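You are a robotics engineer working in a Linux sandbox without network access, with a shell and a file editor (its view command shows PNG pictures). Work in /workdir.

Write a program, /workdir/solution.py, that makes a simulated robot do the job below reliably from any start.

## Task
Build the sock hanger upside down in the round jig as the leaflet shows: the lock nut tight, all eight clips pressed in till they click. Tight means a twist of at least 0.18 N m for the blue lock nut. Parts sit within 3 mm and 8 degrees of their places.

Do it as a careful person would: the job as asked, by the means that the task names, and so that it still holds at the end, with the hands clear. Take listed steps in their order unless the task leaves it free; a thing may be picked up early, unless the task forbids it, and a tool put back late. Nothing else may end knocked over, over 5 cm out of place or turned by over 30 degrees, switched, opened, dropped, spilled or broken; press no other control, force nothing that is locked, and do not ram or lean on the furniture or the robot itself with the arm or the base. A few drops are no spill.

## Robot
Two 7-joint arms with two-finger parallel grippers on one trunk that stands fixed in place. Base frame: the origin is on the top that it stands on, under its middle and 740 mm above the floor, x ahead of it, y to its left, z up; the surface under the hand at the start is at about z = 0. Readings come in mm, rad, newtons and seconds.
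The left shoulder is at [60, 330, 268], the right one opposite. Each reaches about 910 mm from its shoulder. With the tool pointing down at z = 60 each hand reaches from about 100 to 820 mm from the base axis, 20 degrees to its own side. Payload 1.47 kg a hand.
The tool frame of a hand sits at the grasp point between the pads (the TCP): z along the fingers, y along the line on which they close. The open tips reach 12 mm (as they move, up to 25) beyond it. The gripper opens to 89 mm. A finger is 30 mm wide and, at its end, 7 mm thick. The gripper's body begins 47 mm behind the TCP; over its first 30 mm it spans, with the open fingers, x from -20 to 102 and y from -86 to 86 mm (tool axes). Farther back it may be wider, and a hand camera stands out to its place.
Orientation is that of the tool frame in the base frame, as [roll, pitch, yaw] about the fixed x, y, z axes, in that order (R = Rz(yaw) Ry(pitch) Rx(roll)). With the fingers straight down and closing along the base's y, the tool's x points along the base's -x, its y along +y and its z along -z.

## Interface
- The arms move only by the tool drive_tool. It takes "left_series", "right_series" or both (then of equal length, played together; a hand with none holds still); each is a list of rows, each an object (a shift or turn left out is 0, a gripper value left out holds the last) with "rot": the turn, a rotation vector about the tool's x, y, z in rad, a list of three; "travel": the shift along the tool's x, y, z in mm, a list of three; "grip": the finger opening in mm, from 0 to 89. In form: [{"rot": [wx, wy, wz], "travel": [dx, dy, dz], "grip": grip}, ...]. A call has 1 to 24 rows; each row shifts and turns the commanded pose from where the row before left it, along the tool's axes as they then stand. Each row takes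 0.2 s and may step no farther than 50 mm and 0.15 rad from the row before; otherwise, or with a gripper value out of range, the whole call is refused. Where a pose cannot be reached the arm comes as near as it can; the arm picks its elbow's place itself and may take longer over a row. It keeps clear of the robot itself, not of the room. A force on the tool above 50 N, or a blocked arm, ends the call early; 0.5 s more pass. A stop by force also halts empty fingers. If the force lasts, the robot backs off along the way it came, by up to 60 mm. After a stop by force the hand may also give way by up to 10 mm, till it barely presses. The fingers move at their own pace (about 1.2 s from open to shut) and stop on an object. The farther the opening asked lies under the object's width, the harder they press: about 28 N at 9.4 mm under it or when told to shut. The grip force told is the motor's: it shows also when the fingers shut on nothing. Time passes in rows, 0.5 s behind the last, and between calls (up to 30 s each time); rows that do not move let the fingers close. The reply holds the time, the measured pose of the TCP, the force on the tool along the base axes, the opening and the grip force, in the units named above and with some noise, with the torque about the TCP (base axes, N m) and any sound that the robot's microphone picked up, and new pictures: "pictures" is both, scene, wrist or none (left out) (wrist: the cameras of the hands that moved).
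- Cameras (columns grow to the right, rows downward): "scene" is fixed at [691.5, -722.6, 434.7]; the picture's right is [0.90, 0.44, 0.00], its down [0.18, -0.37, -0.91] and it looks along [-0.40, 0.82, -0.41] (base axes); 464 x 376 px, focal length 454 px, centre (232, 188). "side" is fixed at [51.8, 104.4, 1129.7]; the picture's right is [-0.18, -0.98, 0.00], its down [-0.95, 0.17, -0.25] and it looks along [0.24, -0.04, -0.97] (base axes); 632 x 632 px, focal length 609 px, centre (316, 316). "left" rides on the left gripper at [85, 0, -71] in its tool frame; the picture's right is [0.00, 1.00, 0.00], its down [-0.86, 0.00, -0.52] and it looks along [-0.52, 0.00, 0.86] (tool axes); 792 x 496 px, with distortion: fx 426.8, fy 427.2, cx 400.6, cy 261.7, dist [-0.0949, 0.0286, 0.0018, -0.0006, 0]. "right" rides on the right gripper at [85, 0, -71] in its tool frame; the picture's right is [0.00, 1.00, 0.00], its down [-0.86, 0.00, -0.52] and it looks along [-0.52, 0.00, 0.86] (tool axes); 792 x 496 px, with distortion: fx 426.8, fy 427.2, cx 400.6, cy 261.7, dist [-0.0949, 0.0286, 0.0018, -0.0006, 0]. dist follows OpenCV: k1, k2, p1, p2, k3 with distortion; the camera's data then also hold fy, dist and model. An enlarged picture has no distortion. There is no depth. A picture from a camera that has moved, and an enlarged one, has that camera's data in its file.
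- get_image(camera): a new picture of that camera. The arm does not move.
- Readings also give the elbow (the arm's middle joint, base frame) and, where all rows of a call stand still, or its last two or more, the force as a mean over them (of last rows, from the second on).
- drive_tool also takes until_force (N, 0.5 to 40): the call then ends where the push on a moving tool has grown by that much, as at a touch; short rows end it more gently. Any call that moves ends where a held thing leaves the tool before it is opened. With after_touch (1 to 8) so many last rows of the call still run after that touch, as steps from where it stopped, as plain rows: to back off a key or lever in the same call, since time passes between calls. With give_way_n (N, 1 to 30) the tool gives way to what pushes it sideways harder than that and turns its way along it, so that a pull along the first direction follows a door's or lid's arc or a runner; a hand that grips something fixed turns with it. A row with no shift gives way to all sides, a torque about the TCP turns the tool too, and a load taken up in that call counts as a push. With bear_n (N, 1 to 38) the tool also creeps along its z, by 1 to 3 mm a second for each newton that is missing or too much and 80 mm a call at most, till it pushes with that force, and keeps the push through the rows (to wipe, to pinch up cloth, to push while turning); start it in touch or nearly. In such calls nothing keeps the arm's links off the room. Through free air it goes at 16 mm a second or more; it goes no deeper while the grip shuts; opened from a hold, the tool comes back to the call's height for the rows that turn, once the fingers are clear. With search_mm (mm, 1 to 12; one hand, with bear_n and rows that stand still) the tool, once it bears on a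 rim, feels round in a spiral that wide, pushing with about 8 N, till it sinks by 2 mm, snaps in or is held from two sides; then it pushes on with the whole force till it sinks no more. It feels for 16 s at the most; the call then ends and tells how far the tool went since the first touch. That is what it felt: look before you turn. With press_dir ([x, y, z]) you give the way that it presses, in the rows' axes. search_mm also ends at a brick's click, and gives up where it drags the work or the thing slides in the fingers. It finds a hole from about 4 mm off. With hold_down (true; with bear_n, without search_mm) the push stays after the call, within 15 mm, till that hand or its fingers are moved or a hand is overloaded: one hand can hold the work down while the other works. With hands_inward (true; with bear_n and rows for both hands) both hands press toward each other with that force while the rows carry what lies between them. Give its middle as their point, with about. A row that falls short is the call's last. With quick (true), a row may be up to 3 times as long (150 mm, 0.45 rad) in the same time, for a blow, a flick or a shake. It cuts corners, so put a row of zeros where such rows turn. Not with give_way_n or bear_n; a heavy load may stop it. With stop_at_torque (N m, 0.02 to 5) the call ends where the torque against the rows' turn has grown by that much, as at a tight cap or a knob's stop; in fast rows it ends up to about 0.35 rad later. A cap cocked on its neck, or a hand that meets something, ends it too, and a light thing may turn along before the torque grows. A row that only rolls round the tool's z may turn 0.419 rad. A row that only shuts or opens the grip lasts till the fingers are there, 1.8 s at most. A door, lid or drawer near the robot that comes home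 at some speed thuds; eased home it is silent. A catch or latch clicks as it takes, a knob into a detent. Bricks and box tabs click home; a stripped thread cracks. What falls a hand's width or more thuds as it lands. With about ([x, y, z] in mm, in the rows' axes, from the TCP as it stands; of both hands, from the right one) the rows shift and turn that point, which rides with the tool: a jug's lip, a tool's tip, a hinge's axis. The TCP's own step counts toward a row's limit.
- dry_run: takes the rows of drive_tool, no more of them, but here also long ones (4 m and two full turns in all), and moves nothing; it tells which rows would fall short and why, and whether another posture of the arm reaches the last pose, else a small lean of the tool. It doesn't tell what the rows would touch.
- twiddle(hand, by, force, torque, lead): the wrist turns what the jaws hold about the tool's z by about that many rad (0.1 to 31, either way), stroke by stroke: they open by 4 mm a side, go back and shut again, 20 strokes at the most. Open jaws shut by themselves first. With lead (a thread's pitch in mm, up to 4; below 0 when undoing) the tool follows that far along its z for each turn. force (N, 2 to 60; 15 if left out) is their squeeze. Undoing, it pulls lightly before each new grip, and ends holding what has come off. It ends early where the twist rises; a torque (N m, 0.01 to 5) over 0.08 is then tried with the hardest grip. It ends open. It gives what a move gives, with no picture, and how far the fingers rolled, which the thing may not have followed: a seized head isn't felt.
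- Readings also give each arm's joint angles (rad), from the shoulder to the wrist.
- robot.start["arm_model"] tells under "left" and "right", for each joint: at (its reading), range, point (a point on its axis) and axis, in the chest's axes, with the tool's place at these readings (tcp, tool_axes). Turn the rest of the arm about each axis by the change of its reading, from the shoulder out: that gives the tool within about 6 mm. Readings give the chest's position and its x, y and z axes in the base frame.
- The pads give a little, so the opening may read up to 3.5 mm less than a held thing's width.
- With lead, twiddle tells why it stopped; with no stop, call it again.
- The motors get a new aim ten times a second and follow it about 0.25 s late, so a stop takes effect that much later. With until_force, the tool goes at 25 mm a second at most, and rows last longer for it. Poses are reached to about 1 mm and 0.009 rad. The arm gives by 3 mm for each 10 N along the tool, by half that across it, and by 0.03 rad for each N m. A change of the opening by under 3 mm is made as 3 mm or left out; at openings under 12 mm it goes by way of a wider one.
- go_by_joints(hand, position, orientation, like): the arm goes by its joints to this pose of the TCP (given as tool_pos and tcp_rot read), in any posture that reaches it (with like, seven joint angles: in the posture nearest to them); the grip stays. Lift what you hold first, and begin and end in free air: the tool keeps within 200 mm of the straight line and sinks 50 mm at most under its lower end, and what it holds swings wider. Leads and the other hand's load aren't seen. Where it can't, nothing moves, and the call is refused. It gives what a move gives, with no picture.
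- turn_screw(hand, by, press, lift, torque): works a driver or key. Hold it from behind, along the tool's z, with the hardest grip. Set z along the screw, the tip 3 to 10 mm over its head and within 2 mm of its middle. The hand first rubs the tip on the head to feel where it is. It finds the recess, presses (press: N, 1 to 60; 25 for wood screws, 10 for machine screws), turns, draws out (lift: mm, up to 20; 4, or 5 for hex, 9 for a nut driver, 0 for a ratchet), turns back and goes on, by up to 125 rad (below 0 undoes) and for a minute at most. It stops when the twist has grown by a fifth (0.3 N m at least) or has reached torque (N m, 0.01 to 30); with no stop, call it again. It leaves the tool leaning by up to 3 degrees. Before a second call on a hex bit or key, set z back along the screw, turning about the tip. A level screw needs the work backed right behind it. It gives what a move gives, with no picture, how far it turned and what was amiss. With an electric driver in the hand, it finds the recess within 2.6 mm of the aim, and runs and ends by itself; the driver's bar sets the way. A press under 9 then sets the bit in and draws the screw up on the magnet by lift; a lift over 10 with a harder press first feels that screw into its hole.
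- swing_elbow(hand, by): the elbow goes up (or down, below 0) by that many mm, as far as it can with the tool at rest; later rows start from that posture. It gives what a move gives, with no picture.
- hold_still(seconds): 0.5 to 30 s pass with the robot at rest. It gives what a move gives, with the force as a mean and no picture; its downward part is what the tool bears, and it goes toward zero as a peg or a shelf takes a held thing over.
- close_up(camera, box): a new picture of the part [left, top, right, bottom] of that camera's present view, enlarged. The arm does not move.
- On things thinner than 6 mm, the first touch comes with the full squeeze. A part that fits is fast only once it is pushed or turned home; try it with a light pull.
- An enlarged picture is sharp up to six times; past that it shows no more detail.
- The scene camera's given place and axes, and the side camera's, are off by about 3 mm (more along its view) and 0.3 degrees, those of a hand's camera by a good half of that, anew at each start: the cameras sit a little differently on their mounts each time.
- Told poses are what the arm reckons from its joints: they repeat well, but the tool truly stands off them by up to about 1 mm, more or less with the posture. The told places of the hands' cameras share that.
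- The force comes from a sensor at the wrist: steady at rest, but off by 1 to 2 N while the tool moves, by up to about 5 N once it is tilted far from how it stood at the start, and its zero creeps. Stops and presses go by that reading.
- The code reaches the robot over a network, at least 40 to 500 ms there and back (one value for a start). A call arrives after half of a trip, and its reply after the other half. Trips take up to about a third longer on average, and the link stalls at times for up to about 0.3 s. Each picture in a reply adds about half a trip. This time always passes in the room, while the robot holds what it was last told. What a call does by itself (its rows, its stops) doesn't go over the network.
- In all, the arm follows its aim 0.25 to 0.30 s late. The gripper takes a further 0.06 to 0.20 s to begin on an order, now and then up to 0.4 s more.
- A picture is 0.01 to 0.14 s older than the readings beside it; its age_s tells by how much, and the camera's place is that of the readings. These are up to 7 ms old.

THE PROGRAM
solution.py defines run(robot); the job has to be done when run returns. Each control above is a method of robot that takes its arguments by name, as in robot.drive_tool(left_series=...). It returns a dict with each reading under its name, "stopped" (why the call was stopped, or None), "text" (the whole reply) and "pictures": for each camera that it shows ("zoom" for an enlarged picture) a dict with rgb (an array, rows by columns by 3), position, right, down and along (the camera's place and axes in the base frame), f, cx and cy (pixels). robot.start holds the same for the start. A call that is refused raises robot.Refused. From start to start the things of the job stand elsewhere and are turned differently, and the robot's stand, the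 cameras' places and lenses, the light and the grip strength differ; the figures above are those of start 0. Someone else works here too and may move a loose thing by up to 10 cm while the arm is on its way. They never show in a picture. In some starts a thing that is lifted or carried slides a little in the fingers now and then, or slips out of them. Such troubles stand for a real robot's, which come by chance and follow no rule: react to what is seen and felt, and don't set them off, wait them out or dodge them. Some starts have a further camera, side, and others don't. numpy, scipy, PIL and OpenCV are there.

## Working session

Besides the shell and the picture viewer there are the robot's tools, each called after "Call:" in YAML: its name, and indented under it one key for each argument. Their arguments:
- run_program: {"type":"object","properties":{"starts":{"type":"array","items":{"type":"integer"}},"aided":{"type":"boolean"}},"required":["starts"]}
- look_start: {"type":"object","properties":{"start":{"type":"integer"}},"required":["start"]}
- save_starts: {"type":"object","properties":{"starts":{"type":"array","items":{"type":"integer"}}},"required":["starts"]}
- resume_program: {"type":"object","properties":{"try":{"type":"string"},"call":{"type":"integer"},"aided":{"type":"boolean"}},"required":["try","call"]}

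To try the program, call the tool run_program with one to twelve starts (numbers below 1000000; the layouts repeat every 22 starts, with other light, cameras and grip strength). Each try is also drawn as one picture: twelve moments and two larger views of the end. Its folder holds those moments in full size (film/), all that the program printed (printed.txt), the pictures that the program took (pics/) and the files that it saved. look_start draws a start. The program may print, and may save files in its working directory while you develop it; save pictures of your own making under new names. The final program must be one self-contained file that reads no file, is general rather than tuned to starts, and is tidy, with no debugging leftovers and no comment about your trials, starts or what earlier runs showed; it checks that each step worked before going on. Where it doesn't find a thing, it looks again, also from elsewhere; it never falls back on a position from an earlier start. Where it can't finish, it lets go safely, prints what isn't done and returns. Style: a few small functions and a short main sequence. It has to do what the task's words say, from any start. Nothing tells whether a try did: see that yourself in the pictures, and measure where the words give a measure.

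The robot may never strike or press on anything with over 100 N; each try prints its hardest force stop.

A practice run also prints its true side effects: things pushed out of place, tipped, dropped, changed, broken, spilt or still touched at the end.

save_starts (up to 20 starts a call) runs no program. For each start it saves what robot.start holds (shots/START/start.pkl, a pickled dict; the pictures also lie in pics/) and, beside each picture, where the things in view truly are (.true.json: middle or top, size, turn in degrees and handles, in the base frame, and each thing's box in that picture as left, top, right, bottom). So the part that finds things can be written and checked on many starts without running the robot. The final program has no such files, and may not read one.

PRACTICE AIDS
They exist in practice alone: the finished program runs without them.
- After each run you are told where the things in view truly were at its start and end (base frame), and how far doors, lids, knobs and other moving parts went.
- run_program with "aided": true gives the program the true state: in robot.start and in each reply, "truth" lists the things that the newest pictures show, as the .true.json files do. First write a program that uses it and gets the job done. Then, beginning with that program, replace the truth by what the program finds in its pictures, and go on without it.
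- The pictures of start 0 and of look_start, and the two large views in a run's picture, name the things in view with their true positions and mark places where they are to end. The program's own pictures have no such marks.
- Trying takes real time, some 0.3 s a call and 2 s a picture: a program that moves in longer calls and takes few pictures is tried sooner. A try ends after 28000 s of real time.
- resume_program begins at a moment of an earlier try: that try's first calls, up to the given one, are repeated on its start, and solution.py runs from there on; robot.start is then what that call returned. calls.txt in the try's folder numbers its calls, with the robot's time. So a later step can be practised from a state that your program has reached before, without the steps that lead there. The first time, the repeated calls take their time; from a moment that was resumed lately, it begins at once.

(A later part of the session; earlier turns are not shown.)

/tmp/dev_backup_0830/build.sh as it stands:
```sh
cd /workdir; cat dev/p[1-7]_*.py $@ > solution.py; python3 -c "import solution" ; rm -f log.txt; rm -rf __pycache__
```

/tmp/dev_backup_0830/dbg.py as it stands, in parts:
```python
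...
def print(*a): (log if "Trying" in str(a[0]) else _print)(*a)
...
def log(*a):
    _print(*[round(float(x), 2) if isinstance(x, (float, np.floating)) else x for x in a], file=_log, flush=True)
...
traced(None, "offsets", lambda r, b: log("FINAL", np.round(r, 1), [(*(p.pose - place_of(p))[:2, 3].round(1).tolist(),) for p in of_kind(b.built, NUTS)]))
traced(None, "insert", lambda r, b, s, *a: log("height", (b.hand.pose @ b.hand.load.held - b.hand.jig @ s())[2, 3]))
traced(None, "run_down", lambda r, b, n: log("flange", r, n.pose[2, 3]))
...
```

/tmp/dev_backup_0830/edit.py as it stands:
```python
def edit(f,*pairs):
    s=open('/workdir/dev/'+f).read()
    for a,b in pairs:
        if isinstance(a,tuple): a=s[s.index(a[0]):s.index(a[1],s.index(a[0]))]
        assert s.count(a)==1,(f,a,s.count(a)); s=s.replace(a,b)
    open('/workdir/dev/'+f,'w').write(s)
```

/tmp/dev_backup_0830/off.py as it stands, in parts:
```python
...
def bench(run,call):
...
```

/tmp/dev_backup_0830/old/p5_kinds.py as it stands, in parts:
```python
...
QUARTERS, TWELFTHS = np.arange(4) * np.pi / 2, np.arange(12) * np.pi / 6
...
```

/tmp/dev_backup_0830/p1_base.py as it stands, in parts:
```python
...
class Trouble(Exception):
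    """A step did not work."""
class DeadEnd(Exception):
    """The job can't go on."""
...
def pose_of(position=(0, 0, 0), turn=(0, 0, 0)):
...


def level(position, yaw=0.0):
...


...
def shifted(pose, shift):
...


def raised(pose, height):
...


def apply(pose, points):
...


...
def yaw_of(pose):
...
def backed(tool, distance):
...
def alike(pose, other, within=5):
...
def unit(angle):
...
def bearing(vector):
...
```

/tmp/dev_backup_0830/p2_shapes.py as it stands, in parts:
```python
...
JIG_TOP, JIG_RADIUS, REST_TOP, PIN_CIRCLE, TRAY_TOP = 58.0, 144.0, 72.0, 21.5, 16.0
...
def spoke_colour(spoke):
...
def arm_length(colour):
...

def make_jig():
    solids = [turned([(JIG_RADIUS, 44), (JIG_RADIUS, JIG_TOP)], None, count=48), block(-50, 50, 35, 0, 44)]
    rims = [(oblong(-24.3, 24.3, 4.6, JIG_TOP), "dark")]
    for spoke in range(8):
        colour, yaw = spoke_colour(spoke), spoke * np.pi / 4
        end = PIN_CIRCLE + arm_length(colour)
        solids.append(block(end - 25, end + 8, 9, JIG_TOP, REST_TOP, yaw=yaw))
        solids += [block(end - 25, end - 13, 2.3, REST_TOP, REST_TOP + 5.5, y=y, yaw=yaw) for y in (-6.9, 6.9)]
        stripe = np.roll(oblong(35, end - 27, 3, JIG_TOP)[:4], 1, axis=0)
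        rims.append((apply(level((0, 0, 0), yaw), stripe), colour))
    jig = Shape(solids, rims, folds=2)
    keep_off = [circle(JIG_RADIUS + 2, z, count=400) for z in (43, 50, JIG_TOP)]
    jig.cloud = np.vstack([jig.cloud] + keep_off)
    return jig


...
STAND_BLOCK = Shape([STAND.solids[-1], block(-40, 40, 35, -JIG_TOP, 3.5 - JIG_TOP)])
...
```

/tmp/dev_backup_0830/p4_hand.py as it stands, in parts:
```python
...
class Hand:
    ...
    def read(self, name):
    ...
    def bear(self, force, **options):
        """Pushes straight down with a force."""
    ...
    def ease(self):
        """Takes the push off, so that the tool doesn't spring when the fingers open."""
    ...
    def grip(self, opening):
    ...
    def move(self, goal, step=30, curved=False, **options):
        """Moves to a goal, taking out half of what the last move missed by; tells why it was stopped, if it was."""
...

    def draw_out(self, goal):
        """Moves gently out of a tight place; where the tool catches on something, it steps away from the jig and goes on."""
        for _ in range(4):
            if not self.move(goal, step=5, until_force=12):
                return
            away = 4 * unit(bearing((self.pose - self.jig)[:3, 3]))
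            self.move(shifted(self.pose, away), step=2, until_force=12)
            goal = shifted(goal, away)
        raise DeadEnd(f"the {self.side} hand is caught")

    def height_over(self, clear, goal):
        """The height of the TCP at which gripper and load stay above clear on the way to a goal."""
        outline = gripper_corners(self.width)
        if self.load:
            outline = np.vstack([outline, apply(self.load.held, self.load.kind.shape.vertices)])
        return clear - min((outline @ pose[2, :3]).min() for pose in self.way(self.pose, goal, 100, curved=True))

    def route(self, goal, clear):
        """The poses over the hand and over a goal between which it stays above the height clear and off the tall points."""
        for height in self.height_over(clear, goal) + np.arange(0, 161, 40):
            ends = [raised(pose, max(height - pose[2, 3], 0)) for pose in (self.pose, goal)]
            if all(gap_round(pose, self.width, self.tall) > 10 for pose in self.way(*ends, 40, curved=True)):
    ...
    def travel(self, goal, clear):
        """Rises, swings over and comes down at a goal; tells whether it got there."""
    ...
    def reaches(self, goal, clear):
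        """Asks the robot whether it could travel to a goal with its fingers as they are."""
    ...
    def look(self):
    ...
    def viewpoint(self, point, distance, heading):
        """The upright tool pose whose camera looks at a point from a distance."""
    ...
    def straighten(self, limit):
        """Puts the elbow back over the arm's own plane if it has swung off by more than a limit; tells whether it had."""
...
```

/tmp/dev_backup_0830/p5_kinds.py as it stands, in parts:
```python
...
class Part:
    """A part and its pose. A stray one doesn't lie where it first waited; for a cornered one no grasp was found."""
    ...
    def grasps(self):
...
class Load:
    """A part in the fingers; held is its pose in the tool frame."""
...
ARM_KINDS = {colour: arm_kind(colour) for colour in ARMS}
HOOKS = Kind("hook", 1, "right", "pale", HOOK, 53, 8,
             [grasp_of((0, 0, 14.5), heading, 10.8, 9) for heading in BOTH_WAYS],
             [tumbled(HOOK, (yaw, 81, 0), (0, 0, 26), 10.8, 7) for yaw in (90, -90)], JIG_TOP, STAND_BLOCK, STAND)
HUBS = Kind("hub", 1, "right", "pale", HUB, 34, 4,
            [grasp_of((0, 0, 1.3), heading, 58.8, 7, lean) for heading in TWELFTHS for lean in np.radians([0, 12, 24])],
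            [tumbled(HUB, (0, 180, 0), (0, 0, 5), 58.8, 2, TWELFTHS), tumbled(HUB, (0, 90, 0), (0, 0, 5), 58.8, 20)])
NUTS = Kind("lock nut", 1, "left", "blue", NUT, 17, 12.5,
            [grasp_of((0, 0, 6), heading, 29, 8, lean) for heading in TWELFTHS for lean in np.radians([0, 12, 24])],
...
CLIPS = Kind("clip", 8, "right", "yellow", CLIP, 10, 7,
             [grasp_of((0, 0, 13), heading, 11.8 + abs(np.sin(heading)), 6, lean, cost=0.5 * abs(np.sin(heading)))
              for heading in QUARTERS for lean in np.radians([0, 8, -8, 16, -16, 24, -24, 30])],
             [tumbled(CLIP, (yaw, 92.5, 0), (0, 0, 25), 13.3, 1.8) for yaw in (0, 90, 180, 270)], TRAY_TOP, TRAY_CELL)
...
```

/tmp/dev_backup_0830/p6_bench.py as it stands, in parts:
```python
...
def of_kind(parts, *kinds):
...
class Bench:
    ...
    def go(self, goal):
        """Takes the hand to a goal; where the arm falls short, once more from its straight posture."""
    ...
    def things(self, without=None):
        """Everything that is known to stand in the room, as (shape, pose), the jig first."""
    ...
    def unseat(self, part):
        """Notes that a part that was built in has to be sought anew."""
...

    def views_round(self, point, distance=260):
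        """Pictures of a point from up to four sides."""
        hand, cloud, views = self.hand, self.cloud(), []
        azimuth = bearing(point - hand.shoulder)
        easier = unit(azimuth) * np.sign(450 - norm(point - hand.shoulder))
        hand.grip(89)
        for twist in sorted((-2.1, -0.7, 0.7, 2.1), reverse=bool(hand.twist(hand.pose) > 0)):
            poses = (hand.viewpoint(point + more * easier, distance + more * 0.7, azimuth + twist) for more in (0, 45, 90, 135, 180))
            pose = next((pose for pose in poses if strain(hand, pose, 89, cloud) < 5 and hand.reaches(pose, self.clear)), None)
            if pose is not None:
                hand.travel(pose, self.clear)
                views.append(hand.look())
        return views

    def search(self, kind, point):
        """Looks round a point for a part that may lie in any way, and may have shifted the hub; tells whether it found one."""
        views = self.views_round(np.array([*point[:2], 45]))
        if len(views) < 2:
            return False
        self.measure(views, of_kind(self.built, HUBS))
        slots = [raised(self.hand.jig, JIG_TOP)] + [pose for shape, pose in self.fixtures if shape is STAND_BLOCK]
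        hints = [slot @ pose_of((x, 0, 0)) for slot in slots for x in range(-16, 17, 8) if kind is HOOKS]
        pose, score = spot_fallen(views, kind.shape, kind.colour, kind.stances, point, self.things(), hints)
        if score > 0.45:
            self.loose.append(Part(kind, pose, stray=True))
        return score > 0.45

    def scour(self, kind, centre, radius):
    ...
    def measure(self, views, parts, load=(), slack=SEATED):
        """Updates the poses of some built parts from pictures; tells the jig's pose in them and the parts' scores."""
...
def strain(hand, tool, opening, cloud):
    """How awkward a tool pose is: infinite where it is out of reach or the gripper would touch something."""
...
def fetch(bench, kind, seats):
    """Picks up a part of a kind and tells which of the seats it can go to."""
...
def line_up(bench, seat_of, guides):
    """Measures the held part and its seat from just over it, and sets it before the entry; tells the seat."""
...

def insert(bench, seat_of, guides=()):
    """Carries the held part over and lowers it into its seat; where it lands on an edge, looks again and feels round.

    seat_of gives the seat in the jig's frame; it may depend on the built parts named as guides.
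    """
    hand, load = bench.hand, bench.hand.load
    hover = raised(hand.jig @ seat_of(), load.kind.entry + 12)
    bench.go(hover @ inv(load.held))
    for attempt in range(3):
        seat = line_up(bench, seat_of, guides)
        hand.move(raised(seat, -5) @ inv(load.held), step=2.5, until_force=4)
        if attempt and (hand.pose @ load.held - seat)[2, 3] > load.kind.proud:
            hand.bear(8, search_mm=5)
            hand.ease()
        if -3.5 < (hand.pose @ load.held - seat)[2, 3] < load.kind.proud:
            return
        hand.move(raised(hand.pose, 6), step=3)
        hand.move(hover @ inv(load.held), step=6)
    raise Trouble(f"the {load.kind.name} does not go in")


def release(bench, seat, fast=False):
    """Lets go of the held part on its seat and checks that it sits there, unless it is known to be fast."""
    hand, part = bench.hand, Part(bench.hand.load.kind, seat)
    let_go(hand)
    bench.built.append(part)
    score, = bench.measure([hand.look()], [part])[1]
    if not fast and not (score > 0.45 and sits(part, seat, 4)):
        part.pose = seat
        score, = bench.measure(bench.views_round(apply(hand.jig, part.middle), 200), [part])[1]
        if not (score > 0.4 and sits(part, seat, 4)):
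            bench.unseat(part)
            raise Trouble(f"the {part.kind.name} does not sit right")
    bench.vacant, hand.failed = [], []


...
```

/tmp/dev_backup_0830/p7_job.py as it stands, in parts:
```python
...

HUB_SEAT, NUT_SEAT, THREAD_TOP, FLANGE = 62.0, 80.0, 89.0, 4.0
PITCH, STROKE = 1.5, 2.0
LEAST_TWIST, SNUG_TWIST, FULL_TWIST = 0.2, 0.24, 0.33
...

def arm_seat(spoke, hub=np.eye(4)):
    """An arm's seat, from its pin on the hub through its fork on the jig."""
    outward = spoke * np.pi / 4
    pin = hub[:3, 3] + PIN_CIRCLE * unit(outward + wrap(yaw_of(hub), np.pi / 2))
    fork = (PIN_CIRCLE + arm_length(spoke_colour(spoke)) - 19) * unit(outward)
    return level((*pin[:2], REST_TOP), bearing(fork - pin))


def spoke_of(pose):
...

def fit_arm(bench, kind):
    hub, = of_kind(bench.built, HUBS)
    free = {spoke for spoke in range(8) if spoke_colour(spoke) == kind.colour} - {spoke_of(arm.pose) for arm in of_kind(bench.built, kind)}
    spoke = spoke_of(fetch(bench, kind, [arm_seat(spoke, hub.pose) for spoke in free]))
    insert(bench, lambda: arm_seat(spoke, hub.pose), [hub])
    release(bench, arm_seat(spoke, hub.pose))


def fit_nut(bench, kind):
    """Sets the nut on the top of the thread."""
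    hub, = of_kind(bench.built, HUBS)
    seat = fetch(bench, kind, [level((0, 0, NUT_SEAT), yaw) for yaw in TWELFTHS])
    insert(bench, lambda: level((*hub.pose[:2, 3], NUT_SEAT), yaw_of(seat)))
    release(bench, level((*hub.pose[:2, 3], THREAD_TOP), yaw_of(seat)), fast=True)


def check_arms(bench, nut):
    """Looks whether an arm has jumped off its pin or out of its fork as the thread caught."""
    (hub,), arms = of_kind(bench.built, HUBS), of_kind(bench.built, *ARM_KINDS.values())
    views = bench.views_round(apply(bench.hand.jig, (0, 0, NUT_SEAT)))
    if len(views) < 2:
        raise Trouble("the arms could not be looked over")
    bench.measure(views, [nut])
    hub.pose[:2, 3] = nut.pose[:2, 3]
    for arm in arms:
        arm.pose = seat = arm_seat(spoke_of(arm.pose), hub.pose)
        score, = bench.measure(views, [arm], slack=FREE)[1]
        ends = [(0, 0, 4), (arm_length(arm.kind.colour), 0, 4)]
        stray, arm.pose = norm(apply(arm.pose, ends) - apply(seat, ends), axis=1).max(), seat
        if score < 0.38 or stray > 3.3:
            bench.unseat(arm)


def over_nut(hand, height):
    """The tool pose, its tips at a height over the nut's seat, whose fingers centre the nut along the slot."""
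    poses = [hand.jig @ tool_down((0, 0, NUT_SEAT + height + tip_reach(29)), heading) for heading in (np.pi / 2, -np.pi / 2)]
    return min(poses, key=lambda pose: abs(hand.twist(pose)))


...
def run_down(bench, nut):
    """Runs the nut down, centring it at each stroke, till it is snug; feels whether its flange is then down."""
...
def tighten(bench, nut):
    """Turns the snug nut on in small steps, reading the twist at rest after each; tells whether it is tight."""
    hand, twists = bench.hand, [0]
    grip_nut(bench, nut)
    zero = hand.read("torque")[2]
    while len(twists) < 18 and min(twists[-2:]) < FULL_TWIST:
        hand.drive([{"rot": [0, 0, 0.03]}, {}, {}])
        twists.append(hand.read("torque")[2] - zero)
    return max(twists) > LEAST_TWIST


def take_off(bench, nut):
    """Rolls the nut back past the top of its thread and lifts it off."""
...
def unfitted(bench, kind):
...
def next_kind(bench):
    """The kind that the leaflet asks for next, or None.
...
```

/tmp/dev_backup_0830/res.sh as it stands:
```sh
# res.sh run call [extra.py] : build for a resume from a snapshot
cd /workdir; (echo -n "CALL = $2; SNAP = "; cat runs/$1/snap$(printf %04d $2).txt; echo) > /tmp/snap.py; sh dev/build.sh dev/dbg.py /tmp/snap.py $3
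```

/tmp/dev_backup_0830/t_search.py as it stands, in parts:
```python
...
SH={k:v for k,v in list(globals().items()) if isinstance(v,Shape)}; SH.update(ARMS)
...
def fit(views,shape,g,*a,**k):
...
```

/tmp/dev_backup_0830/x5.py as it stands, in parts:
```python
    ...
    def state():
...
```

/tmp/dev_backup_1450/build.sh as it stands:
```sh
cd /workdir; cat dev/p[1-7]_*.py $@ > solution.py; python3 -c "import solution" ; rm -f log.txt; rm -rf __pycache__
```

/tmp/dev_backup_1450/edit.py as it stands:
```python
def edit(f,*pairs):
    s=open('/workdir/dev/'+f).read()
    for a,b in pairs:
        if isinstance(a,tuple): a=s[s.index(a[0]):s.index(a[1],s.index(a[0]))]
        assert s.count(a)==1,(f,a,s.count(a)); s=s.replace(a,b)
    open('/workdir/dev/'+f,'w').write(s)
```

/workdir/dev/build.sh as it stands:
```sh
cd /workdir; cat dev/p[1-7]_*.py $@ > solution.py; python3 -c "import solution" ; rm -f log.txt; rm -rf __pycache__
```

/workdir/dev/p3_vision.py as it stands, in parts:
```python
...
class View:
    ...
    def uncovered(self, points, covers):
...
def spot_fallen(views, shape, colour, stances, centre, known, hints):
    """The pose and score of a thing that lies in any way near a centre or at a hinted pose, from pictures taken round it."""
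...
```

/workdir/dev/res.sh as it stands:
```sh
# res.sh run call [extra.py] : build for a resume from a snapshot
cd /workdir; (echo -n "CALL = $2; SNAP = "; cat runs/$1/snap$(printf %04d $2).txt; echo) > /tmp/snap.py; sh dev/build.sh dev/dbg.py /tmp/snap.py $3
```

```bash
cd /workdir; python3 - <<'E'
exec(open('/workdir/dev/edit.py').read())
edit('p4_hand.py',
(('    def draw_out(self, goal):','    def height_over'),'''    def draw_out(self, goal):
        """Moves gently out of a tight place; where the tool catches on something, it steps away from the jig and goes on.

        If that doesn't free it, it gives up what it holds.
        """
        for _ in range(4):
            if not self.move(goal, step=5, until_force=12):
                return
            away = 4 * unit(bearing((self.pose - self.jig)[:3, 3]))
            self.move(shifted(self.pose, away), step=2, until_force=12)
            goal = shifted(goal, away)
        if not self.load:
            raise DeadEnd(f"the {self.side} hand is caught")
        kind, self.load = self.load.kind, None
        self.lost.append((kind, self.pose[:3, 3]))
        self.failed.append(self.pose)
        self.grip(min(self.width + 10, 89))
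        self.draw_out(backed(self.pose, 45))
        raise Trouble(f"the {kind.name} is stuck")

'''))
edit('p5_kinds.py',
("NUT, 17, 12.5,","NUT, 5, 0.7,"))
edit('p6_bench.py',
(('    def views_round(self','    def search(self'),'''    def views_round(self, point, distance=260):
        """Pictures of a point from up to four sides; where the arm gets to hardly any, it tries again from its straight posture."""
        hand, cloud, views = self.hand, self.cloud(), []
        azimuth = bearing(point - hand.shoulder)
        easier = unit(azimuth) * np.sign(450 - norm(point - hand.shoulder))
        hand.grip(89)
        for twist in sorted((-2.1, -0.7, 0.7, 2.1), reverse=bool(hand.twist(hand.pose) > 0)):
            poses = (hand.viewpoint(point + more * easier, distance + more * 0.7, azimuth + twist) for more in (0, 45, 90, 135, 180))
            pose = next((pose for pose in poses if strain(hand, pose, 89, cloud) < 5 and hand.reaches(pose, self.clear)), None)
            if pose is not None:
                hand.travel(pose, self.clear)
                views.append(hand.look())
        if len(views) < 2 and not alike(hand.pose, hand.berth):
            hand.straighten(0)
            return self.views_round(point, distance) if not views else views
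        return views

    def free_spokes(self, kind):
        return {spoke for spoke in range(8) if spoke_colour(spoke) == kind.colour} - {spoke_of(arm.pose) for arm in of_kind(self.built, kind)}

    def hints(self, kind):
        """Poses in which a lost part is likely and hard to make out: a hook in a slot, an arm just off its pin."""
        slots = [raised(self.hand.jig, JIG_TOP)] + [pose for shape, pose in self.fixtures if shape is STAND_BLOCK]
        return ([slot @ pose_of((x, 0, 0)) for slot in slots for x in range(-16, 17, 8) if kind is HOOKS]
                + [self.hand.jig @ arm_seat(spoke) @ pose_of((x, 0, 4)) for spoke in self.free_spokes(kind) for x in (-5, 5)])

'''),
(('        slots = [raised(self.hand.jig, JIG_TOP)] + [pose for shape, pose in self.fixtures if shape is STAND_BLOCK]\n        hints','        if score > 0.45:\n            self.loose.append(Part(kind, pose, stray'),
'''        pose, score = spot_fallen(views, kind.shape, kind.colour, kind.stances, point, self.things(), self.hints(kind))
'''),
(('def insert(bench','def release('),'''def push_in(hand, goal, again):
    """Lowers the held part till it bears; if it has landed on an edge before, the tool then feels round."""
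    hand.move(raised(goal, -5), step=2.5, until_force=4)
    if again and (hand.pose - goal)[2, 3] > hand.load.kind.proud:
        hand.bear(8, search_mm=5)
        hand.ease()


def feel_in(hand, goal, again):
    """Lowers the held part without bearing on the hub, which tips easily; at each touch on an edge it tries a little aside."""
    kind = hand.load.kind
    for number in range(8 if again else 16):
        aim = shifted(goal, 0.5 * np.sqrt(number) * unit(2.4 * number))
        hand.move(raised(aim, (hand.pose - goal)[2, 3] + 1.5 * (number > 0)), step=1.5)
        hand.move(aim, step=0.4, until_force=2)
        if (hand.pose - goal)[2, 3] < kind.proud:
            return


def insert(bench, seat_of, guides=(), lower=push_in):
    """Carries the held part over and lowers it into its seat; where it doesn't go in, looks again.

    seat_of gives the seat in the jig's frame; it may depend on the built parts named as guides.
    """
    hand, load = bench.hand, bench.hand.load
    hover = raised(hand.jig @ seat_of(), load.kind.entry + 12)
    bench.go(hover @ inv(load.held))
    for attempt in range(3):
        goal = line_up(bench, seat_of, guides) @ inv(load.held)
        lower(hand, goal, again=attempt > 0)
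        if -3.5 < (hand.pose - goal)[2, 3] < load.kind.proud:
            return
        hand.move(raised(hand.pose, 6), step=3)
        hand.move(hover @ inv(load.held), step=6)
    raise Trouble(f"the {load.kind.name} does not go in")


'''))
s=open('dev/p7_job.py').read()
a=s[s.index('def arm_seat('):s.index('def fit_arm(')]
edit('p7_job.py',(a,''),
("HUB_SEAT, NUT_SEAT, THREAD_TOP, FLANGE = 62.0, 80.0, 89.0, 4.0","HUB_SEAT, NUT_SEAT, THREAD_TOP, NUT_DROP, FLANGE = 62.0, 80.0, 89.0, 91.8, 4.0"),
(('def fit_arm(','def over_nut('),'''def fit_arm(bench, kind):
    hub, = of_kind(bench.built, HUBS)
    spoke = spoke_of(fetch(bench, kind, [arm_seat(spoke, hub.pose) for spoke in bench.free_spokes(kind)]))
    insert(bench, lambda: raised(arm_seat(spoke, hub.pose), 0.3), [hub], feel_in)
    release(bench, arm_seat(spoke, hub.pose))


def arms_sit(bench, centre):
    """Measures the part at the centre, and looks whether every arm is still on its pin and in its fork."""
    (hub,), arms = of_kind(bench.built, HUBS), of_kind(bench.built, *ARM_KINDS.values())
    views = bench.views_round(apply(bench.hand.jig, (0, 0, NUT_SEAT)))
    if len(views) < 2:
        raise Trouble("the arms could not be looked over")
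    centre.pose[:2, 3] = hub.pose[:2, 3]
    bench.measure(views, [centre])
    hub.pose[:2, 3] = centre.pose[:2, 3]
    for arm in arms:
        arm.pose = seat = arm_seat(spoke_of(arm.pose), hub.pose)
        score, = bench.measure(views, [arm], slack=FREE)[1]
        ends = [(0, 0, 4), (arm_length(arm.kind.colour), 0, 4)]
        stray, arm.pose = norm(apply(arm.pose, ends) - apply(seat, ends), axis=1).max(), seat
        if score < 0.38 or stray > 3.3:
            bench.unseat(arm)
    return not any(unfitted(bench, kind) for kind in ARM_KINDS.values())


def fit_nut(bench, kind):
    """Slips the nut over the post and lets it drop the last bit: a thread that takes a held nut jolts the arms off the hub."""
    hook, = of_kind(bench.built, HOOKS)
    if not arms_sit(bench, hook):
        raise Trouble("an arm has left its seat")
    seat = fetch(bench, kind, [level((0, 0, NUT_SEAT), yaw) for yaw in TWELFTHS])
    insert(bench, lambda: level((*hook.pose[:2, 3], NUT_DROP), yaw_of(seat)), lower=feel_in)
    release(bench, level((*hook.pose[:2, 3], THREAD_TOP), yaw_of(seat)), fast=True)


'''),
("""    check_arms(bench, nut)
    if next_kind(bench) is not CLIPS or not run_down(bench, nut) or not tighten(bench, nut):
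""","""    if not (arms_sit(bench, nut) and run_down(bench, nut) and tighten(bench, nut)):
"""),
("while len(twists) < 18 and min(twists[-2:]) < FULL_TWIST:","while len(twists) < 18 and twists[-1] < FULL_TWIST:"))
edit('p2_shapes.py',('def make_jig():',a+'def make_jig():'))
E
grep -h TIGHTEN runs/054*/log.txt; sed -n '/def arm_length/,/def make_jig/p' dev/p2_shapes.py
```

```text
TIGHTEN True [-0.03 -0.01  0.22  0.23  0.19  0.23  0.25  0.28  0.31  0.37  0.33]
TIGHTEN True [ 0.01 -0.02  0.27  0.22  0.27  0.01  0.29  0.3   0.37  0.35]
TIGHTEN True [ 0.   -0.01  0.32  0.33]
TIGHTEN True [0.   0.03 0.18 0.22 0.35 0.37 0.27 0.33 0.32 0.31 0.27 0.29 0.23 0.21 0.23 0.24 0.23 0.26 0.24]
TIGHTEN True [ 0.   -0.03  0.2   0.21  0.36  0.4 ]
TIGHTEN True [0.01 0.02 0.31 0.41 0.42]
def arm_length(colour):
    return 106.0 if colour == "teal" else 70.0


def arm_seat(spoke, hub=np.eye(4)):
    """An arm's seat, from its pin on the hub through its fork on the jig."""
    outward = spoke * np.pi / 4
    pin = hub[:3, 3] + PIN_CIRCLE * unit(outward + wrap(yaw_of(hub), np.pi / 2))
    fork = (PIN_CIRCLE + arm_length(spoke_colour(spoke)) - 19) * unit(outward)
    return level((*pin[:2], REST_TOP), bearing(fork - pin))


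def spoke_of(pose):
    return round(bearing(pose[:3, 3]) / (np.pi / 4)) % 8


def make_jig():
```

```bash
cd /workdir; python3 - <<'E'
exec(open('/workdir/dev/edit.py').read())
edit('p6_bench.py',("""        if len(views) < 2 and not alike(hand.pose, hand.berth):
            hand.straighten(0)
            return self.views_round(point, distance) if not views else views
        return views
""","""        if views or alike(hand.pose, hand.berth):
            return views
        hand.straighten(0)
        return self.views_round(point, distance)
"""),("where the arm gets to hardly any, it","where the arm gets to none, it"))
E
cat > /tmp/t3.py <<'E'
import sys; sys.argv=sys.argv[:1]; exec(open('/workdir/dev/t_search.py').read())
rows=[]
for f in sorted(glob.glob('/workdir/runs/*/v*.search')):
    d=pickle.load(open(f,'rb'))
    if len(d)!=5 or d[1] not in ARMS or 'start67' in f: continue
    names,shape,centre,known,r=d
    try: known=[(SH[n],q) for n,q in known]
    except KeyError: continue
    jig=known[0][1]
    if norm((centre-jig[:3,3])[:2])>260: continue
    views=[load(os.path.dirname(f)+'/%s.pkl'%v) for v in names]; sh=SH[shape]
    taken={spoke_of(inv(jig)@p) for s,p in known if s is sh and p[2,3]>70}; best=[]
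    for k in range(8):
        if spoke_colour(k)==shape and k not in taken:
            for x in (-5,5):
                p,_=fit(views,sh,jig@arm_seat(k)@pose_of((x,0,4)),FREE,known,reach=6); p,s=fit(views,sh,p,FREE,known,reach=3)
                best.append((round(s,2),apply(p,sh.middle).round().tolist()))
    if best: rows.append((max(best),f[14:-7],shape,round(r[1],2),None if r[0] is None else apply(r[0],sh.middle).round().tolist()))
print(len(rows))
for r in sorted(rows,reverse=True)[:30]: print(r)
E
time python3 /tmp/t3.py
cat > /tmp/t4.py <<'E'
import sys; sys.argv=sys.argv[:1]; exec(open('/workdir/dev/t_search.py').read())
f='/workdir/runs/054_start67/v088.search'; names,shape,centre,known,r=pickle.load(open(f,'rb')); views=[load(os.path.dirname(f)+'/%s.pkl'%v) for v in names]; jig=known[0][1]
print('hook in slot seen',np.mean([v.uncovered(apply(raised(jig,58),HOOK.cloud),v.covers+[(JIG,jig)]) for v in views]))
E
python3 /tmp/t4.py
```

```text
42
((0.74, [316.0, 3.0, 79.0]), '054_start72/v061', 'orange', np.float64(0.79), [316.0, 3.0, 79.0])
((0.72, [412.0, 2.0, 83.0]), '054_start77/v064', 'orange', np.float64(0.72), [412.0, 2.0, 83.0])
((0.72, [411.0, -5.0, 79.0]), '055_start73/v024', 'orange', np.float64(0.77), [411.0, -5.0, 79.0])
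((0.72, [319.0, 193.0, 83.0]), '047_start12/v160', 'orange', np.float64(0.77), [319.0, 193.0, 83.0])
((0.71, [404.0, 191.0, 79.0]), '047_start12/v061', 'orange', np.float64(0.76), [404.0, 191.0, 79.0])
((0.68, [317.0, -97.0, 83.0]), '051_start73/v015', 'orange', np.float64(0.69), [317.0, -97.0, 83.0])
((0.67, [406.0, 92.0, 80.0]), '048_start39/v069', 'orange', np.float64(0.72), [406.0, 92.0, 80.0])
((0.66, [317.0, 3.0, 80.0]), '054_start72/v057', 'orange', np.float64(0.72), [310.0, 102.0, 80.0])
((0.63, [450.0, 48.0, 79.0]), '054_start77/v060', 'teal', np.float64(0.68), [450.0, 48.0, 79.0])
((0.63, [447.0, -59.0, 86.0]), '041_start4/v010', 'teal', np.float64(0.72), [378.0, -125.0, 73.0])
((0.61, [282.0, -49.0, 79.0]), '049_start73/v076', 'teal', np.float64(0.66), [282.0, -49.0, 79.0])
((0.46, [294.0, 178.0, 115.0]), '047_start12/v081', 'teal', np.float64(0.88), [318.0, 356.0, 8.0])
((0.37, [448.0, -51.0, 78.0]), '041_start4/v014', 'teal', np.float64(0.75), [447.0, -59.0, 86.0])
((0.35, [359.0, 74.0, 80.0]), '047_start12/v077', 'teal', np.float64(0.68), [318.0, 356.0, 9.0])
((0.32, [295.0, 166.0, 95.0]), '047_start12/v093', 'teal', np.float64(0.81), [318.0, 356.0, 8.0])
((0.3, [436.0, 55.0, 82.0]), '048_start35/v070', 'teal', np.float64(0.74), [350.0, 255.0, 6.0])
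((0.29, [297.0, 160.0, 85.0]), '047_start12/v089', 'teal', np.float64(0.9), [318.0, 356.0, 7.0])
((0.28, [433.0, 148.0, 70.0]), '048_start53/v048', 'teal', np.float64(0.62), [301.0, 338.0, 6.0])
((0.28, [323.0, 98.0, 77.0]), '048_start53/v033', 'orange', np.float64(0.74), [502.0, 323.0, 9.0])
((0.26, [434.0, -152.0, 56.0]), '048_start37/v062', 'teal', np.float64(0.61), [165.0, 1.0, 8.0])
((0.26, [410.0, -13.0, 83.0]), '041_start4/v018', 'orange', np.float64(0.72), [411.0, -14.0, 82.0])
((0.22, [435.0, 155.0, 86.0]), '020_start14/v125', 'teal', np.float64(0.4), [177.0, 340.0, 7.0])
((0.2, [288.0, 169.0, 95.0]), '047_start12/v085', 'teal', np.float64(0.89), [318.0, 356.0, 8.0])
((0.19, [447.0, -152.0, 60.0]), '048_start37/v036', 'teal', np.float64(0.82), [229.0, -45.0, 7.0])
((0.17, [361.0, 68.0, 82.0]), '047_start12/v097', 'teal', np.float64(0.79), [301.0, 344.0, 6.0])
((0.16, [327.0, 123.0, 91.0]), '054_start72/v065', 'orange', np.float64(0.94), [485.0, 284.0, 8.0])
((0.15, [439.0, -52.0, 79.0]), '048_start29/v065', 'teal', np.float64(0.87), [399.0, 151.0, 7.0])
((0.15, [361.0, -127.0, 85.0]), '049_start73/v060', 'teal', np.float64(0.59), [349.0, -125.0, 74.0])
((0.15, [323.0, -88.0, 87.0]), '041_start4/v022', 'orange', np.float64(0.75), [317.0, -79.0, 74.0])
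((0.13, [402.0, 114.0, 73.0]), '020_start14/v080', 'orange', np.float64(0.15), [354.0, 219.0, 103.0])
hook in slot seen 0.4844517184942717
real	0m47.941s
user	0m47.803s
sys	0m0.257s
```

```bash
cd /workdir; cat > dev/pop4.py <<'E'
CALL = 314
def PRELUDE(b):
    nut, = of_kind(b.loose, NUTS); b.loose.remove(nut); b.hand.load = Load(NUTS, NUTS.grasps[0], inv(NUTS.grasps[0].tool))
def cycle_state(hand, tag):
    T = hand.state.get("truth", []); T = T if isinstance(T, list) else sum(T.values(), [])
    arms = [apply(inv(hand.jig), t["centre"]) for t in T if " arm" in t["name"]]
    off = [min(norm(a - (r * unit(k * np.pi / 4) + (0, 0, 79.5))) for k, r in enumerate((75.3, 57.3) * 4)) for a in arms]
    log("CYCLE", tag, len(arms), np.round(sorted(off)[-3:], 1), max(t["tilt"] for t in T if " arm" in t["name"]), [(t["centre"], t["tilt"]) for t in T if "hub" in t["name"]])
def build(bench, refusal):
    hand = bench.hand; hook, = of_kind(bench.built, HOOKS); hub, = of_kind(bench.built, HUBS); hook.pose[:2, 3] = hub.pose[:2, 3]
    for n in range(24):
        yaw = yaw_of(inv(hand.jig) @ hand.pose @ hand.load.held); err = np.array([_rng.gauss(0, 0.5), _rng.gauss(0, 0.4)])
        insert(bench, lambda: level((*(hook.pose[:2, 3] + err), NUT_DROP), yaw), lower=feel_in)
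        release(bench, level((*hook.pose[:2, 3], THREAD_TOP), yaw), fast=True); cycle_state(hand, "set %d %s" % (n, err))
        nut, = of_kind(bench.built, NUTS); take_off(bench, nut)
        hook.pose[:2, 3] = (0.5 * nut.pose[0, 3], nut.pose[1, 3])
        hand.move(raised(over_nut(hand, 35) @ pose_of(turn=(0, 0, _rng.uniform(-1.2, 1.2))), 0))
    raise DeadEnd("test over")
E
sh dev/res.sh 054_start68 296 dev/pop4.py
```

```text
(no output)
```

Call:
resume_program:
  try: "054_start68"
  call: 314
  aided: true

```text
start 68: the program ran to its end; ended at 557 s after 9 calls; force stops 0; side effects: sh lock is still touched; picture: runs/061_start68/film.png
truly, at the start (base frame, mm): white hanger hook middle [440.0, -180.0, 50.0], turned -126.0 degrees; grey pinned hub middle [431.0, -286.0, 9.0], turned -91.0 degrees; long teal arm middle [205.0, 314.0, 8.0], turned -129.0 degrees; short orange arm middle [164.0, 453.0, 8.0], turned -95.0 degrees; long teal arm middle [188.0, 161.0, 8.0], turned -63.0 degrees; short orange arm middle [293.0, 470.0, 8.0], turned -86.0 degrees; long teal arm middle [291.0, 294.0, 8.0], turned -97.0 degrees; short orange arm middle [447.0, 444.0, 8.0], turned -95.0 degrees; long teal arm middle [377.0, 239.0, 8.0], turned -85.0 degrees; short orange arm middle [494.0, 386.0, 8.0], turned -106.0 degrees; yellow swivel clip middle [262.0, -173.0, 31.0], turned -95.0 degrees; yellow swivel clip middle [257.0, -219.0, 31.0], turned -95.0 degrees; yellow swivel clip middle [253.0, -265.0, 31.0], turned -95.0 degrees; yellow swivel clip middle [249.0, -310.0, 31.0], turned -95.0 degrees; yellow swivel clip middle [311.0, -178.0, 31.0], turned -95.0 degrees; yellow swivel clip middle [307.0, -223.0, 31.0], turned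 -95.0 degrees
truly, at the end (base frame, mm): grey pinned hub middle [365.0, 48.0, 71.0], turned 90.0 degrees; long teal arm middle [366.0, 123.0, 80.0], turned 90.0 degrees; short orange arm middle [324.0, 8.0, 80.0], turned -137.0 degrees; long teal arm middle [365.0, -27.0, 80.0], turned -90.0 degrees; short orange arm middle [405.0, 89.0, 80.0], turned 47.0 degrees; long teal arm middle [291.0, 49.0, 80.0], turned 179.0 degrees; short orange arm middle [325.0, 89.0, 80.0], turned 134.0 degrees; long teal arm middle [440.0, 49.0, 80.0], turned 1.0 degrees; short orange arm middle [407.0, 8.0, 80.0], turned -43.0 degrees; yellow swivel clip middle [262.0, -173.0, 31.0], turned -95.0 degrees; yellow swivel clip middle [257.0, -219.0, 31.0], turned -95.0 degrees; yellow swivel clip middle [253.0, -265.0, 31.0], turned -95.0 degrees; yellow swivel clip middle [249.0, -310.0, 31.0], turned -95.0 degrees; yellow swivel clip middle [311.0, -178.0, 31.0], turned -95.0 degrees; yellow swivel clip middle [307.0, -223.0, 31.0], turned -95.0 degrees; yellow swivel clip middle [303.0, -269.0, 31.0], turned -95.0 degrees
EXC me(); r = f(*a, **k); traced.t = time.process_time() - t; after(r, *a, **k); return r
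                                                                                 ~~~~~^^^^^^^^^^^^
TypeError: <lambda>() got an unexpected keyword argument 'lower'
```

```bash
cd /workdir; grep "CYCLE\|height\|TROUBLE\|Error" runs/061_start68/log.txt | cut -c1-150 | paste - - ; awk '/until_force.: 2}/{n++} /^height/{printf "%d ", n; n=0}' runs/061_start68/log.txt
```

```text
TypeError: <lambda>() got an unexpected keyword argument 'lower'	
```

```bash
cd /workdir; sed -i 's/lambda r, b, s, \*a: log("height"/lambda r, b, s, *a, **k: log("height"/' dev/dbg.py; sh dev/res.sh 054_start68 296 dev/pop4.py
```

```text
(no output)
```

Call:
resume_program:
  try: "054_start68"
  call: 314
  aided: true

```text
start 68: the program ran to its end; ended at 1473 s after 552 calls; force stops 0; side effects: none; picture: runs/062_start68/film.png
truly, at the start (base frame, mm): white hanger hook middle [440.0, -180.0, 50.0], turned -126.0 degrees; grey pinned hub middle [431.0, -286.0, 9.0], turned -91.0 degrees; long teal arm middle [205.0, 314.0, 8.0], turned -129.0 degrees; short orange arm middle [164.0, 453.0, 8.0], turned -95.0 degrees; long teal arm middle [188.0, 161.0, 8.0], turned -63.0 degrees; short orange arm middle [293.0, 470.0, 8.0], turned -86.0 degrees; long teal arm middle [291.0, 294.0, 8.0], turned -97.0 degrees; short orange arm middle [447.0, 444.0, 8.0], turned -95.0 degrees; long teal arm middle [377.0, 239.0, 8.0], turned -85.0 degrees; short orange arm middle [494.0, 386.0, 8.0], turned -106.0 degrees; yellow swivel clip middle [262.0, -173.0, 31.0], turned -95.0 degrees; yellow swivel clip middle [257.0, -219.0, 31.0], turned -95.0 degrees; yellow swivel clip middle [253.0, -265.0, 31.0], turned -95.0 degrees; yellow swivel clip middle [249.0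, -310.0, 31.0], turned -95.0 degrees; yellow swivel clip middle [311.0, -178.0, 31.0], turned -95.0 degrees; yellow swivel clip middle [307.0, -223.0, 31.0], turned -95.0 degrees
truly, at the end (base frame, mm): white hanger hook middle [365.0, 49.0, 50.0], turned -89.0 degrees; grey pinned hub middle [365.0, 49.0, 71.0], turned 97.0 degrees; long teal arm middle [364.0, 125.0, 80.0], turned 89.0 degrees; short orange arm middle [325.0, 9.0, 80.0], turned -138.0 degrees; long teal arm middle [366.0, -26.0, 80.0], turned -92.0 degrees; short orange arm middle [378.0, 102.0, 70.0], turned 91.0 degrees; long teal arm middle [282.0, 51.0, 80.0], turned -177.0 degrees; short orange arm middle [324.0, 90.0, 80.0], turned 132.0 degrees; long teal arm middle [439.0, 56.0, 84.0], turned 4.0 degrees; short orange arm middle [411.0, 3.0, 80.0], turned -39.0 degrees; yellow swivel clip middle [262.0, -173.0, 31.0], turned -95.0 degrees; yellow swivel clip middle [257.0, -219.0, 31.0], turned -95.0 degrees; yellow swivel clip middle [253.0, -265.0, 31.0], turned -95.0 degrees; yellow swivel clip middle [249.0, -310.0, 31.0], turned -95.0 degrees; yellow swivel clip middle [311.0, -178.0, 31.0], turned -95.0 degrees; yellow swivel clip middle [307.0, -223.0, 31.0], turned -95.0 degrees
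Not done: test over; 1 x lock nut not fitted; 8 x clip not fitted; the lock nut is not tight.
```

```bash
cd /workdir; grep "CYCLE\|height\|TROUBLE\|Error" runs/062_start68/log.txt | cut -c1-150 | paste - - ; awk '/until_force.: 2}/{n++} /^height/{printf "%d ", n; n=0}' runs/062_start68/log.txt
```

```text
height 0.13	CYCLE set 0 [ 0.06 -0.05] 8 [2.3 2.7 2.9] 0 [([365.0, 48.0, 71.0], 0)]
height -0.87	CYCLE set 1 [-0.04 -0.51] 8 [2.1 2.3 2.3] 0 [([365.0, 49.0, 71.0], 0)]
height -0.17	CYCLE set 2 [0.3  0.94] 8 [2.  2.1 2.3] 0 [([364.0, 49.0, 71.0], 0)]
height -0.47	CYCLE set 3 [0.82 0.14] 8 [1.2 1.6 7. ] 4 [([364.0, 50.0, 71.0], 0)]
height -0.09	CYCLE set 4 [ 0.16 -0.64] 8 [1.4 1.6 7. ] 4 [([365.0, 50.0, 71.0], 0)]
height -0.68	CYCLE set 5 [ 0.14 -0.06] 8 [1.7 4.  7. ] 7 [([365.0, 50.0, 71.0], 0)]
height -0.43	CYCLE set 6 [-0.27  0.46] 8 [1.2 4.9 7. ] 5 [([365.0, 50.0, 71.0], 0)]
height 0.26	CYCLE set 7 [0.02 0.52] 8 [1.6 6.5 7. ] 5 [([365.0, 50.0, 71.0], 0)]
height -0.59	CYCLE set 8 [-0.39  0.41] 8 [1.6 7.  8.4] 6 [([365.0, 49.0, 71.0], 0)]
height -0.77	CYCLE set 9 [0.34 0.7 ] 8 [ 1.6  7.  11.2] 4 [([365.0, 50.0, 71.0], 0)]
height -0.58	CYCLE set 10 [-0.2  -0.37] 8 [ 1.6  7.  11.2] 4 [([365.0, 50.0, 71.0], 0)]
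height 0.42	CYCLE set 11 [0.86 0.07] 8 [ 1.6  7.  11.2] 4 [([365.0, 50.0, 71.0], 0)]
height -0.13	CYCLE set 12 [ 0.82 -0.27] 8 [ 1.6  7.  11.2] 4 [([365.0, 50.0, 71.0], 0)]
height 0.43	CYCLE set 13 [ 0.14 -0.39] 8 [ 1.7  7.  10.5] 4 [([365.0, 50.0, 71.0], 0)]
height -0.6	CYCLE set 14 [0.73 0.19] 8 [ 1.7  7.  10.5] 4 [([365.0, 50.0, 71.0], 0)]
height -0.78	CYCLE set 15 [-0.27  0.95] 8 [ 1.6  7.  10.5] 4 [([365.0, 50.0, 71.0], 0)]
height -0.88	CYCLE set 16 [0.23 1.09] 8 [ 2.1  7.  10.5] 4 [([364.0, 50.0, 71.0], 0)]
height 0.12	CYCLE set 17 [-0.18  0.12] 8 [ 7.   9.8 29. ] 174 [([364.0, 50.0, 71.0], 0)]
height 0.11	CYCLE set 18 [ 0.49 -0.03] 8 [ 7.5  9.1 29. ] 174 [([364.0, 50.0, 71.0], 0)]
height -0.44	CYCLE set 19 [0.61 0.11] 8 [ 7.5  9.1 29. ] 174 [([365.0, 50.0, 71.0], 0)]
height 0.33	CYCLE set 20 [1.18 0.25] 8 [ 7.5  9.1 28.2] 174 [([365.0, 51.0, 71.0], 0)]
height 0.02	CYCLE set 21 [0.14 0.95] 8 [ 7.5  7.7 28.2] 174 [([365.0, 51.0, 71.0], 0)]
height -0.12	CYCLE set 22 [-1.11  0.09] 8 [ 7.4  9.1 29. ] 174 [([365.0, 50.0, 71.0], 0)]
height -0.42	CYCLE set 23 [0.42 0.  ] 8 [ 7.4  9.1 29. ] 174 [([365.0, 50.0, 71.0], 0)]
1 1 1 1 1 1 1 1 1 1 1 3 1 1 1 1 3 1 1 2 1 3 1 1 
```

```bash
cd /workdir; grep "^look\|CYCLE" runs/062_start68/log.txt | cut -c1-30 | paste - - - | sed -n '3,4p;17,18p'; RAW=1 python3 dev/show.py 062_start68 3 0.72 6 7 8 34 35 36; awk '/CYCLE set 2 /,/CYCLE set 3 /' runs/062_start68/log.txt | grep -v "fit " | cut -c1-170;  awk '/CYCLE set 16 /,/CYCLE set 17 /' runs/062_start68/log.txt | grep -v "fit " | cut -c1-170
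```

```text
look v005 left 622.4 [363.7  5	look v006 left 636.9 [364.3  5	CYCLE set 2 [0.3  0.94] 8 [2. 
look v007 left 658.7 [364.2  5	look v008 left 673.0 [364.3  5	CYCLE set 3 [0.82 0.14] 8 [1.2
look v033 left 1144.7 [363.2  	look v034 left 1165.2 [362.8  	CYCLE set 16 [0.23 1.09] 8 [ 2
look v035 left 1186.8 [363.4  	look v036 left 1202.1 [363.7  	CYCLE set 17 [-0.18  0.12] 8 [
CYCLE set 2 [0.3  0.94] 8 [2.  2.1 2.3] 0 [([364.0, 49.0, 71.0], 0)]
  . l 644.9 drive 5 {'until_force': 8} [365.   50.5 120. ] F [0.  0.2 0. ] T [-0.04  0.01  0.  ] w 48.4 J3 0.2 
  . l 646.4 drive 1 {} [365.2  50.4 120.1] F [0.1 0.3 0.3] T [-0.04  0.02  0.  ] w 28.8 J3 0.2 
look v007 left 658.7 [364.2  50.8 139.7] hd 30 J [ 0.5 -0.1  0.2  2.4  0.   0.8  1.3]
   over [ 0.14 -0.56  7.03] [-0.2   0.16  0.13]
  . l 667.2 drive 18 {'until_force': 2} [364.1  50.9 122.3] F [0.1 0.4 0. ] T [-0.07  0.02  0.  ] w 28.8 J3 0.2 
height -0.47
  . l 670.9 drive 9 {'until_force': 12} [364.3  51.7 167.8] F [ 0.1  0.5 -0.2] T [-0.08  0.03 -0.01] w 34.8 J3 0.2 
look v008 left 673.0 [364.3  51.6 167.7] hd 30 J [ 0.5 -0.1  0.2  2.3  0.   0.9  1.2]
BUILT lock nut [-0.11 0.19 89.00 | 0.00 0.00 -61.20]
CYCLE set 3 [0.82 0.14] 8 [1.2 1.6 7. ] 4 [([364.0, 50.0, 71.0], 0)]
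CYCLE set 16 [0.23 1.09] 8 [ 2.1  7.  10.5] 4 [([364.0, 50.0, 71.0], 0)]
  . l 1172.2 drive 6 {'until_force': 8} [364.9  50.8 119.7] F [-0.1  0.2 -0.1] T [-0.03 -0.01  0.01] w 48.4 J3 0.1 
  . l 1173.8 drive 1 {} [365.   50.8 120. ] F [-0.1  0.1 -0.1] T [-0.01 -0.03  0.01] w 28.8 J3 0.1 
look v035 left 1186.8 [363.4  49.9 140.5] hd 8 J [ 0.6 -0.1  0.1  2.4  0.   0.8  0.9]
   over [-0.36 -0.83  7.19] [-0.2   0.11 -0.29]
  . l 1195.6 drive 19 {'until_force': 2} [363.4  50.5 122.9] F [ 0.2  0.4 -0.2] T [-0.07  0.    0.01] w 28.4 J3 0.1 
height 0.12
  . l 1199.9 drive 10 {'until_force': 12} [363.7  50.2 167.2] F [-0.1  0.1 -0.6] T [-0.02 -0.01  0.01] w 34.8 J3 0.1 
look v036 left 1202.1 [363.7  50.1 167.1] hd 8 J [ 0.6 -0.1  0.1  2.3  0.   0.9  0.9]
BUILT lock nut [0.05 0.29 89.00 | 0.00 0.00 -79.55]
CYCLE set 17 [-0.18  0.12] 8 [ 7.   9.8 29. ] 174 [([364.0, 50.0, 71.0], 0)]
```

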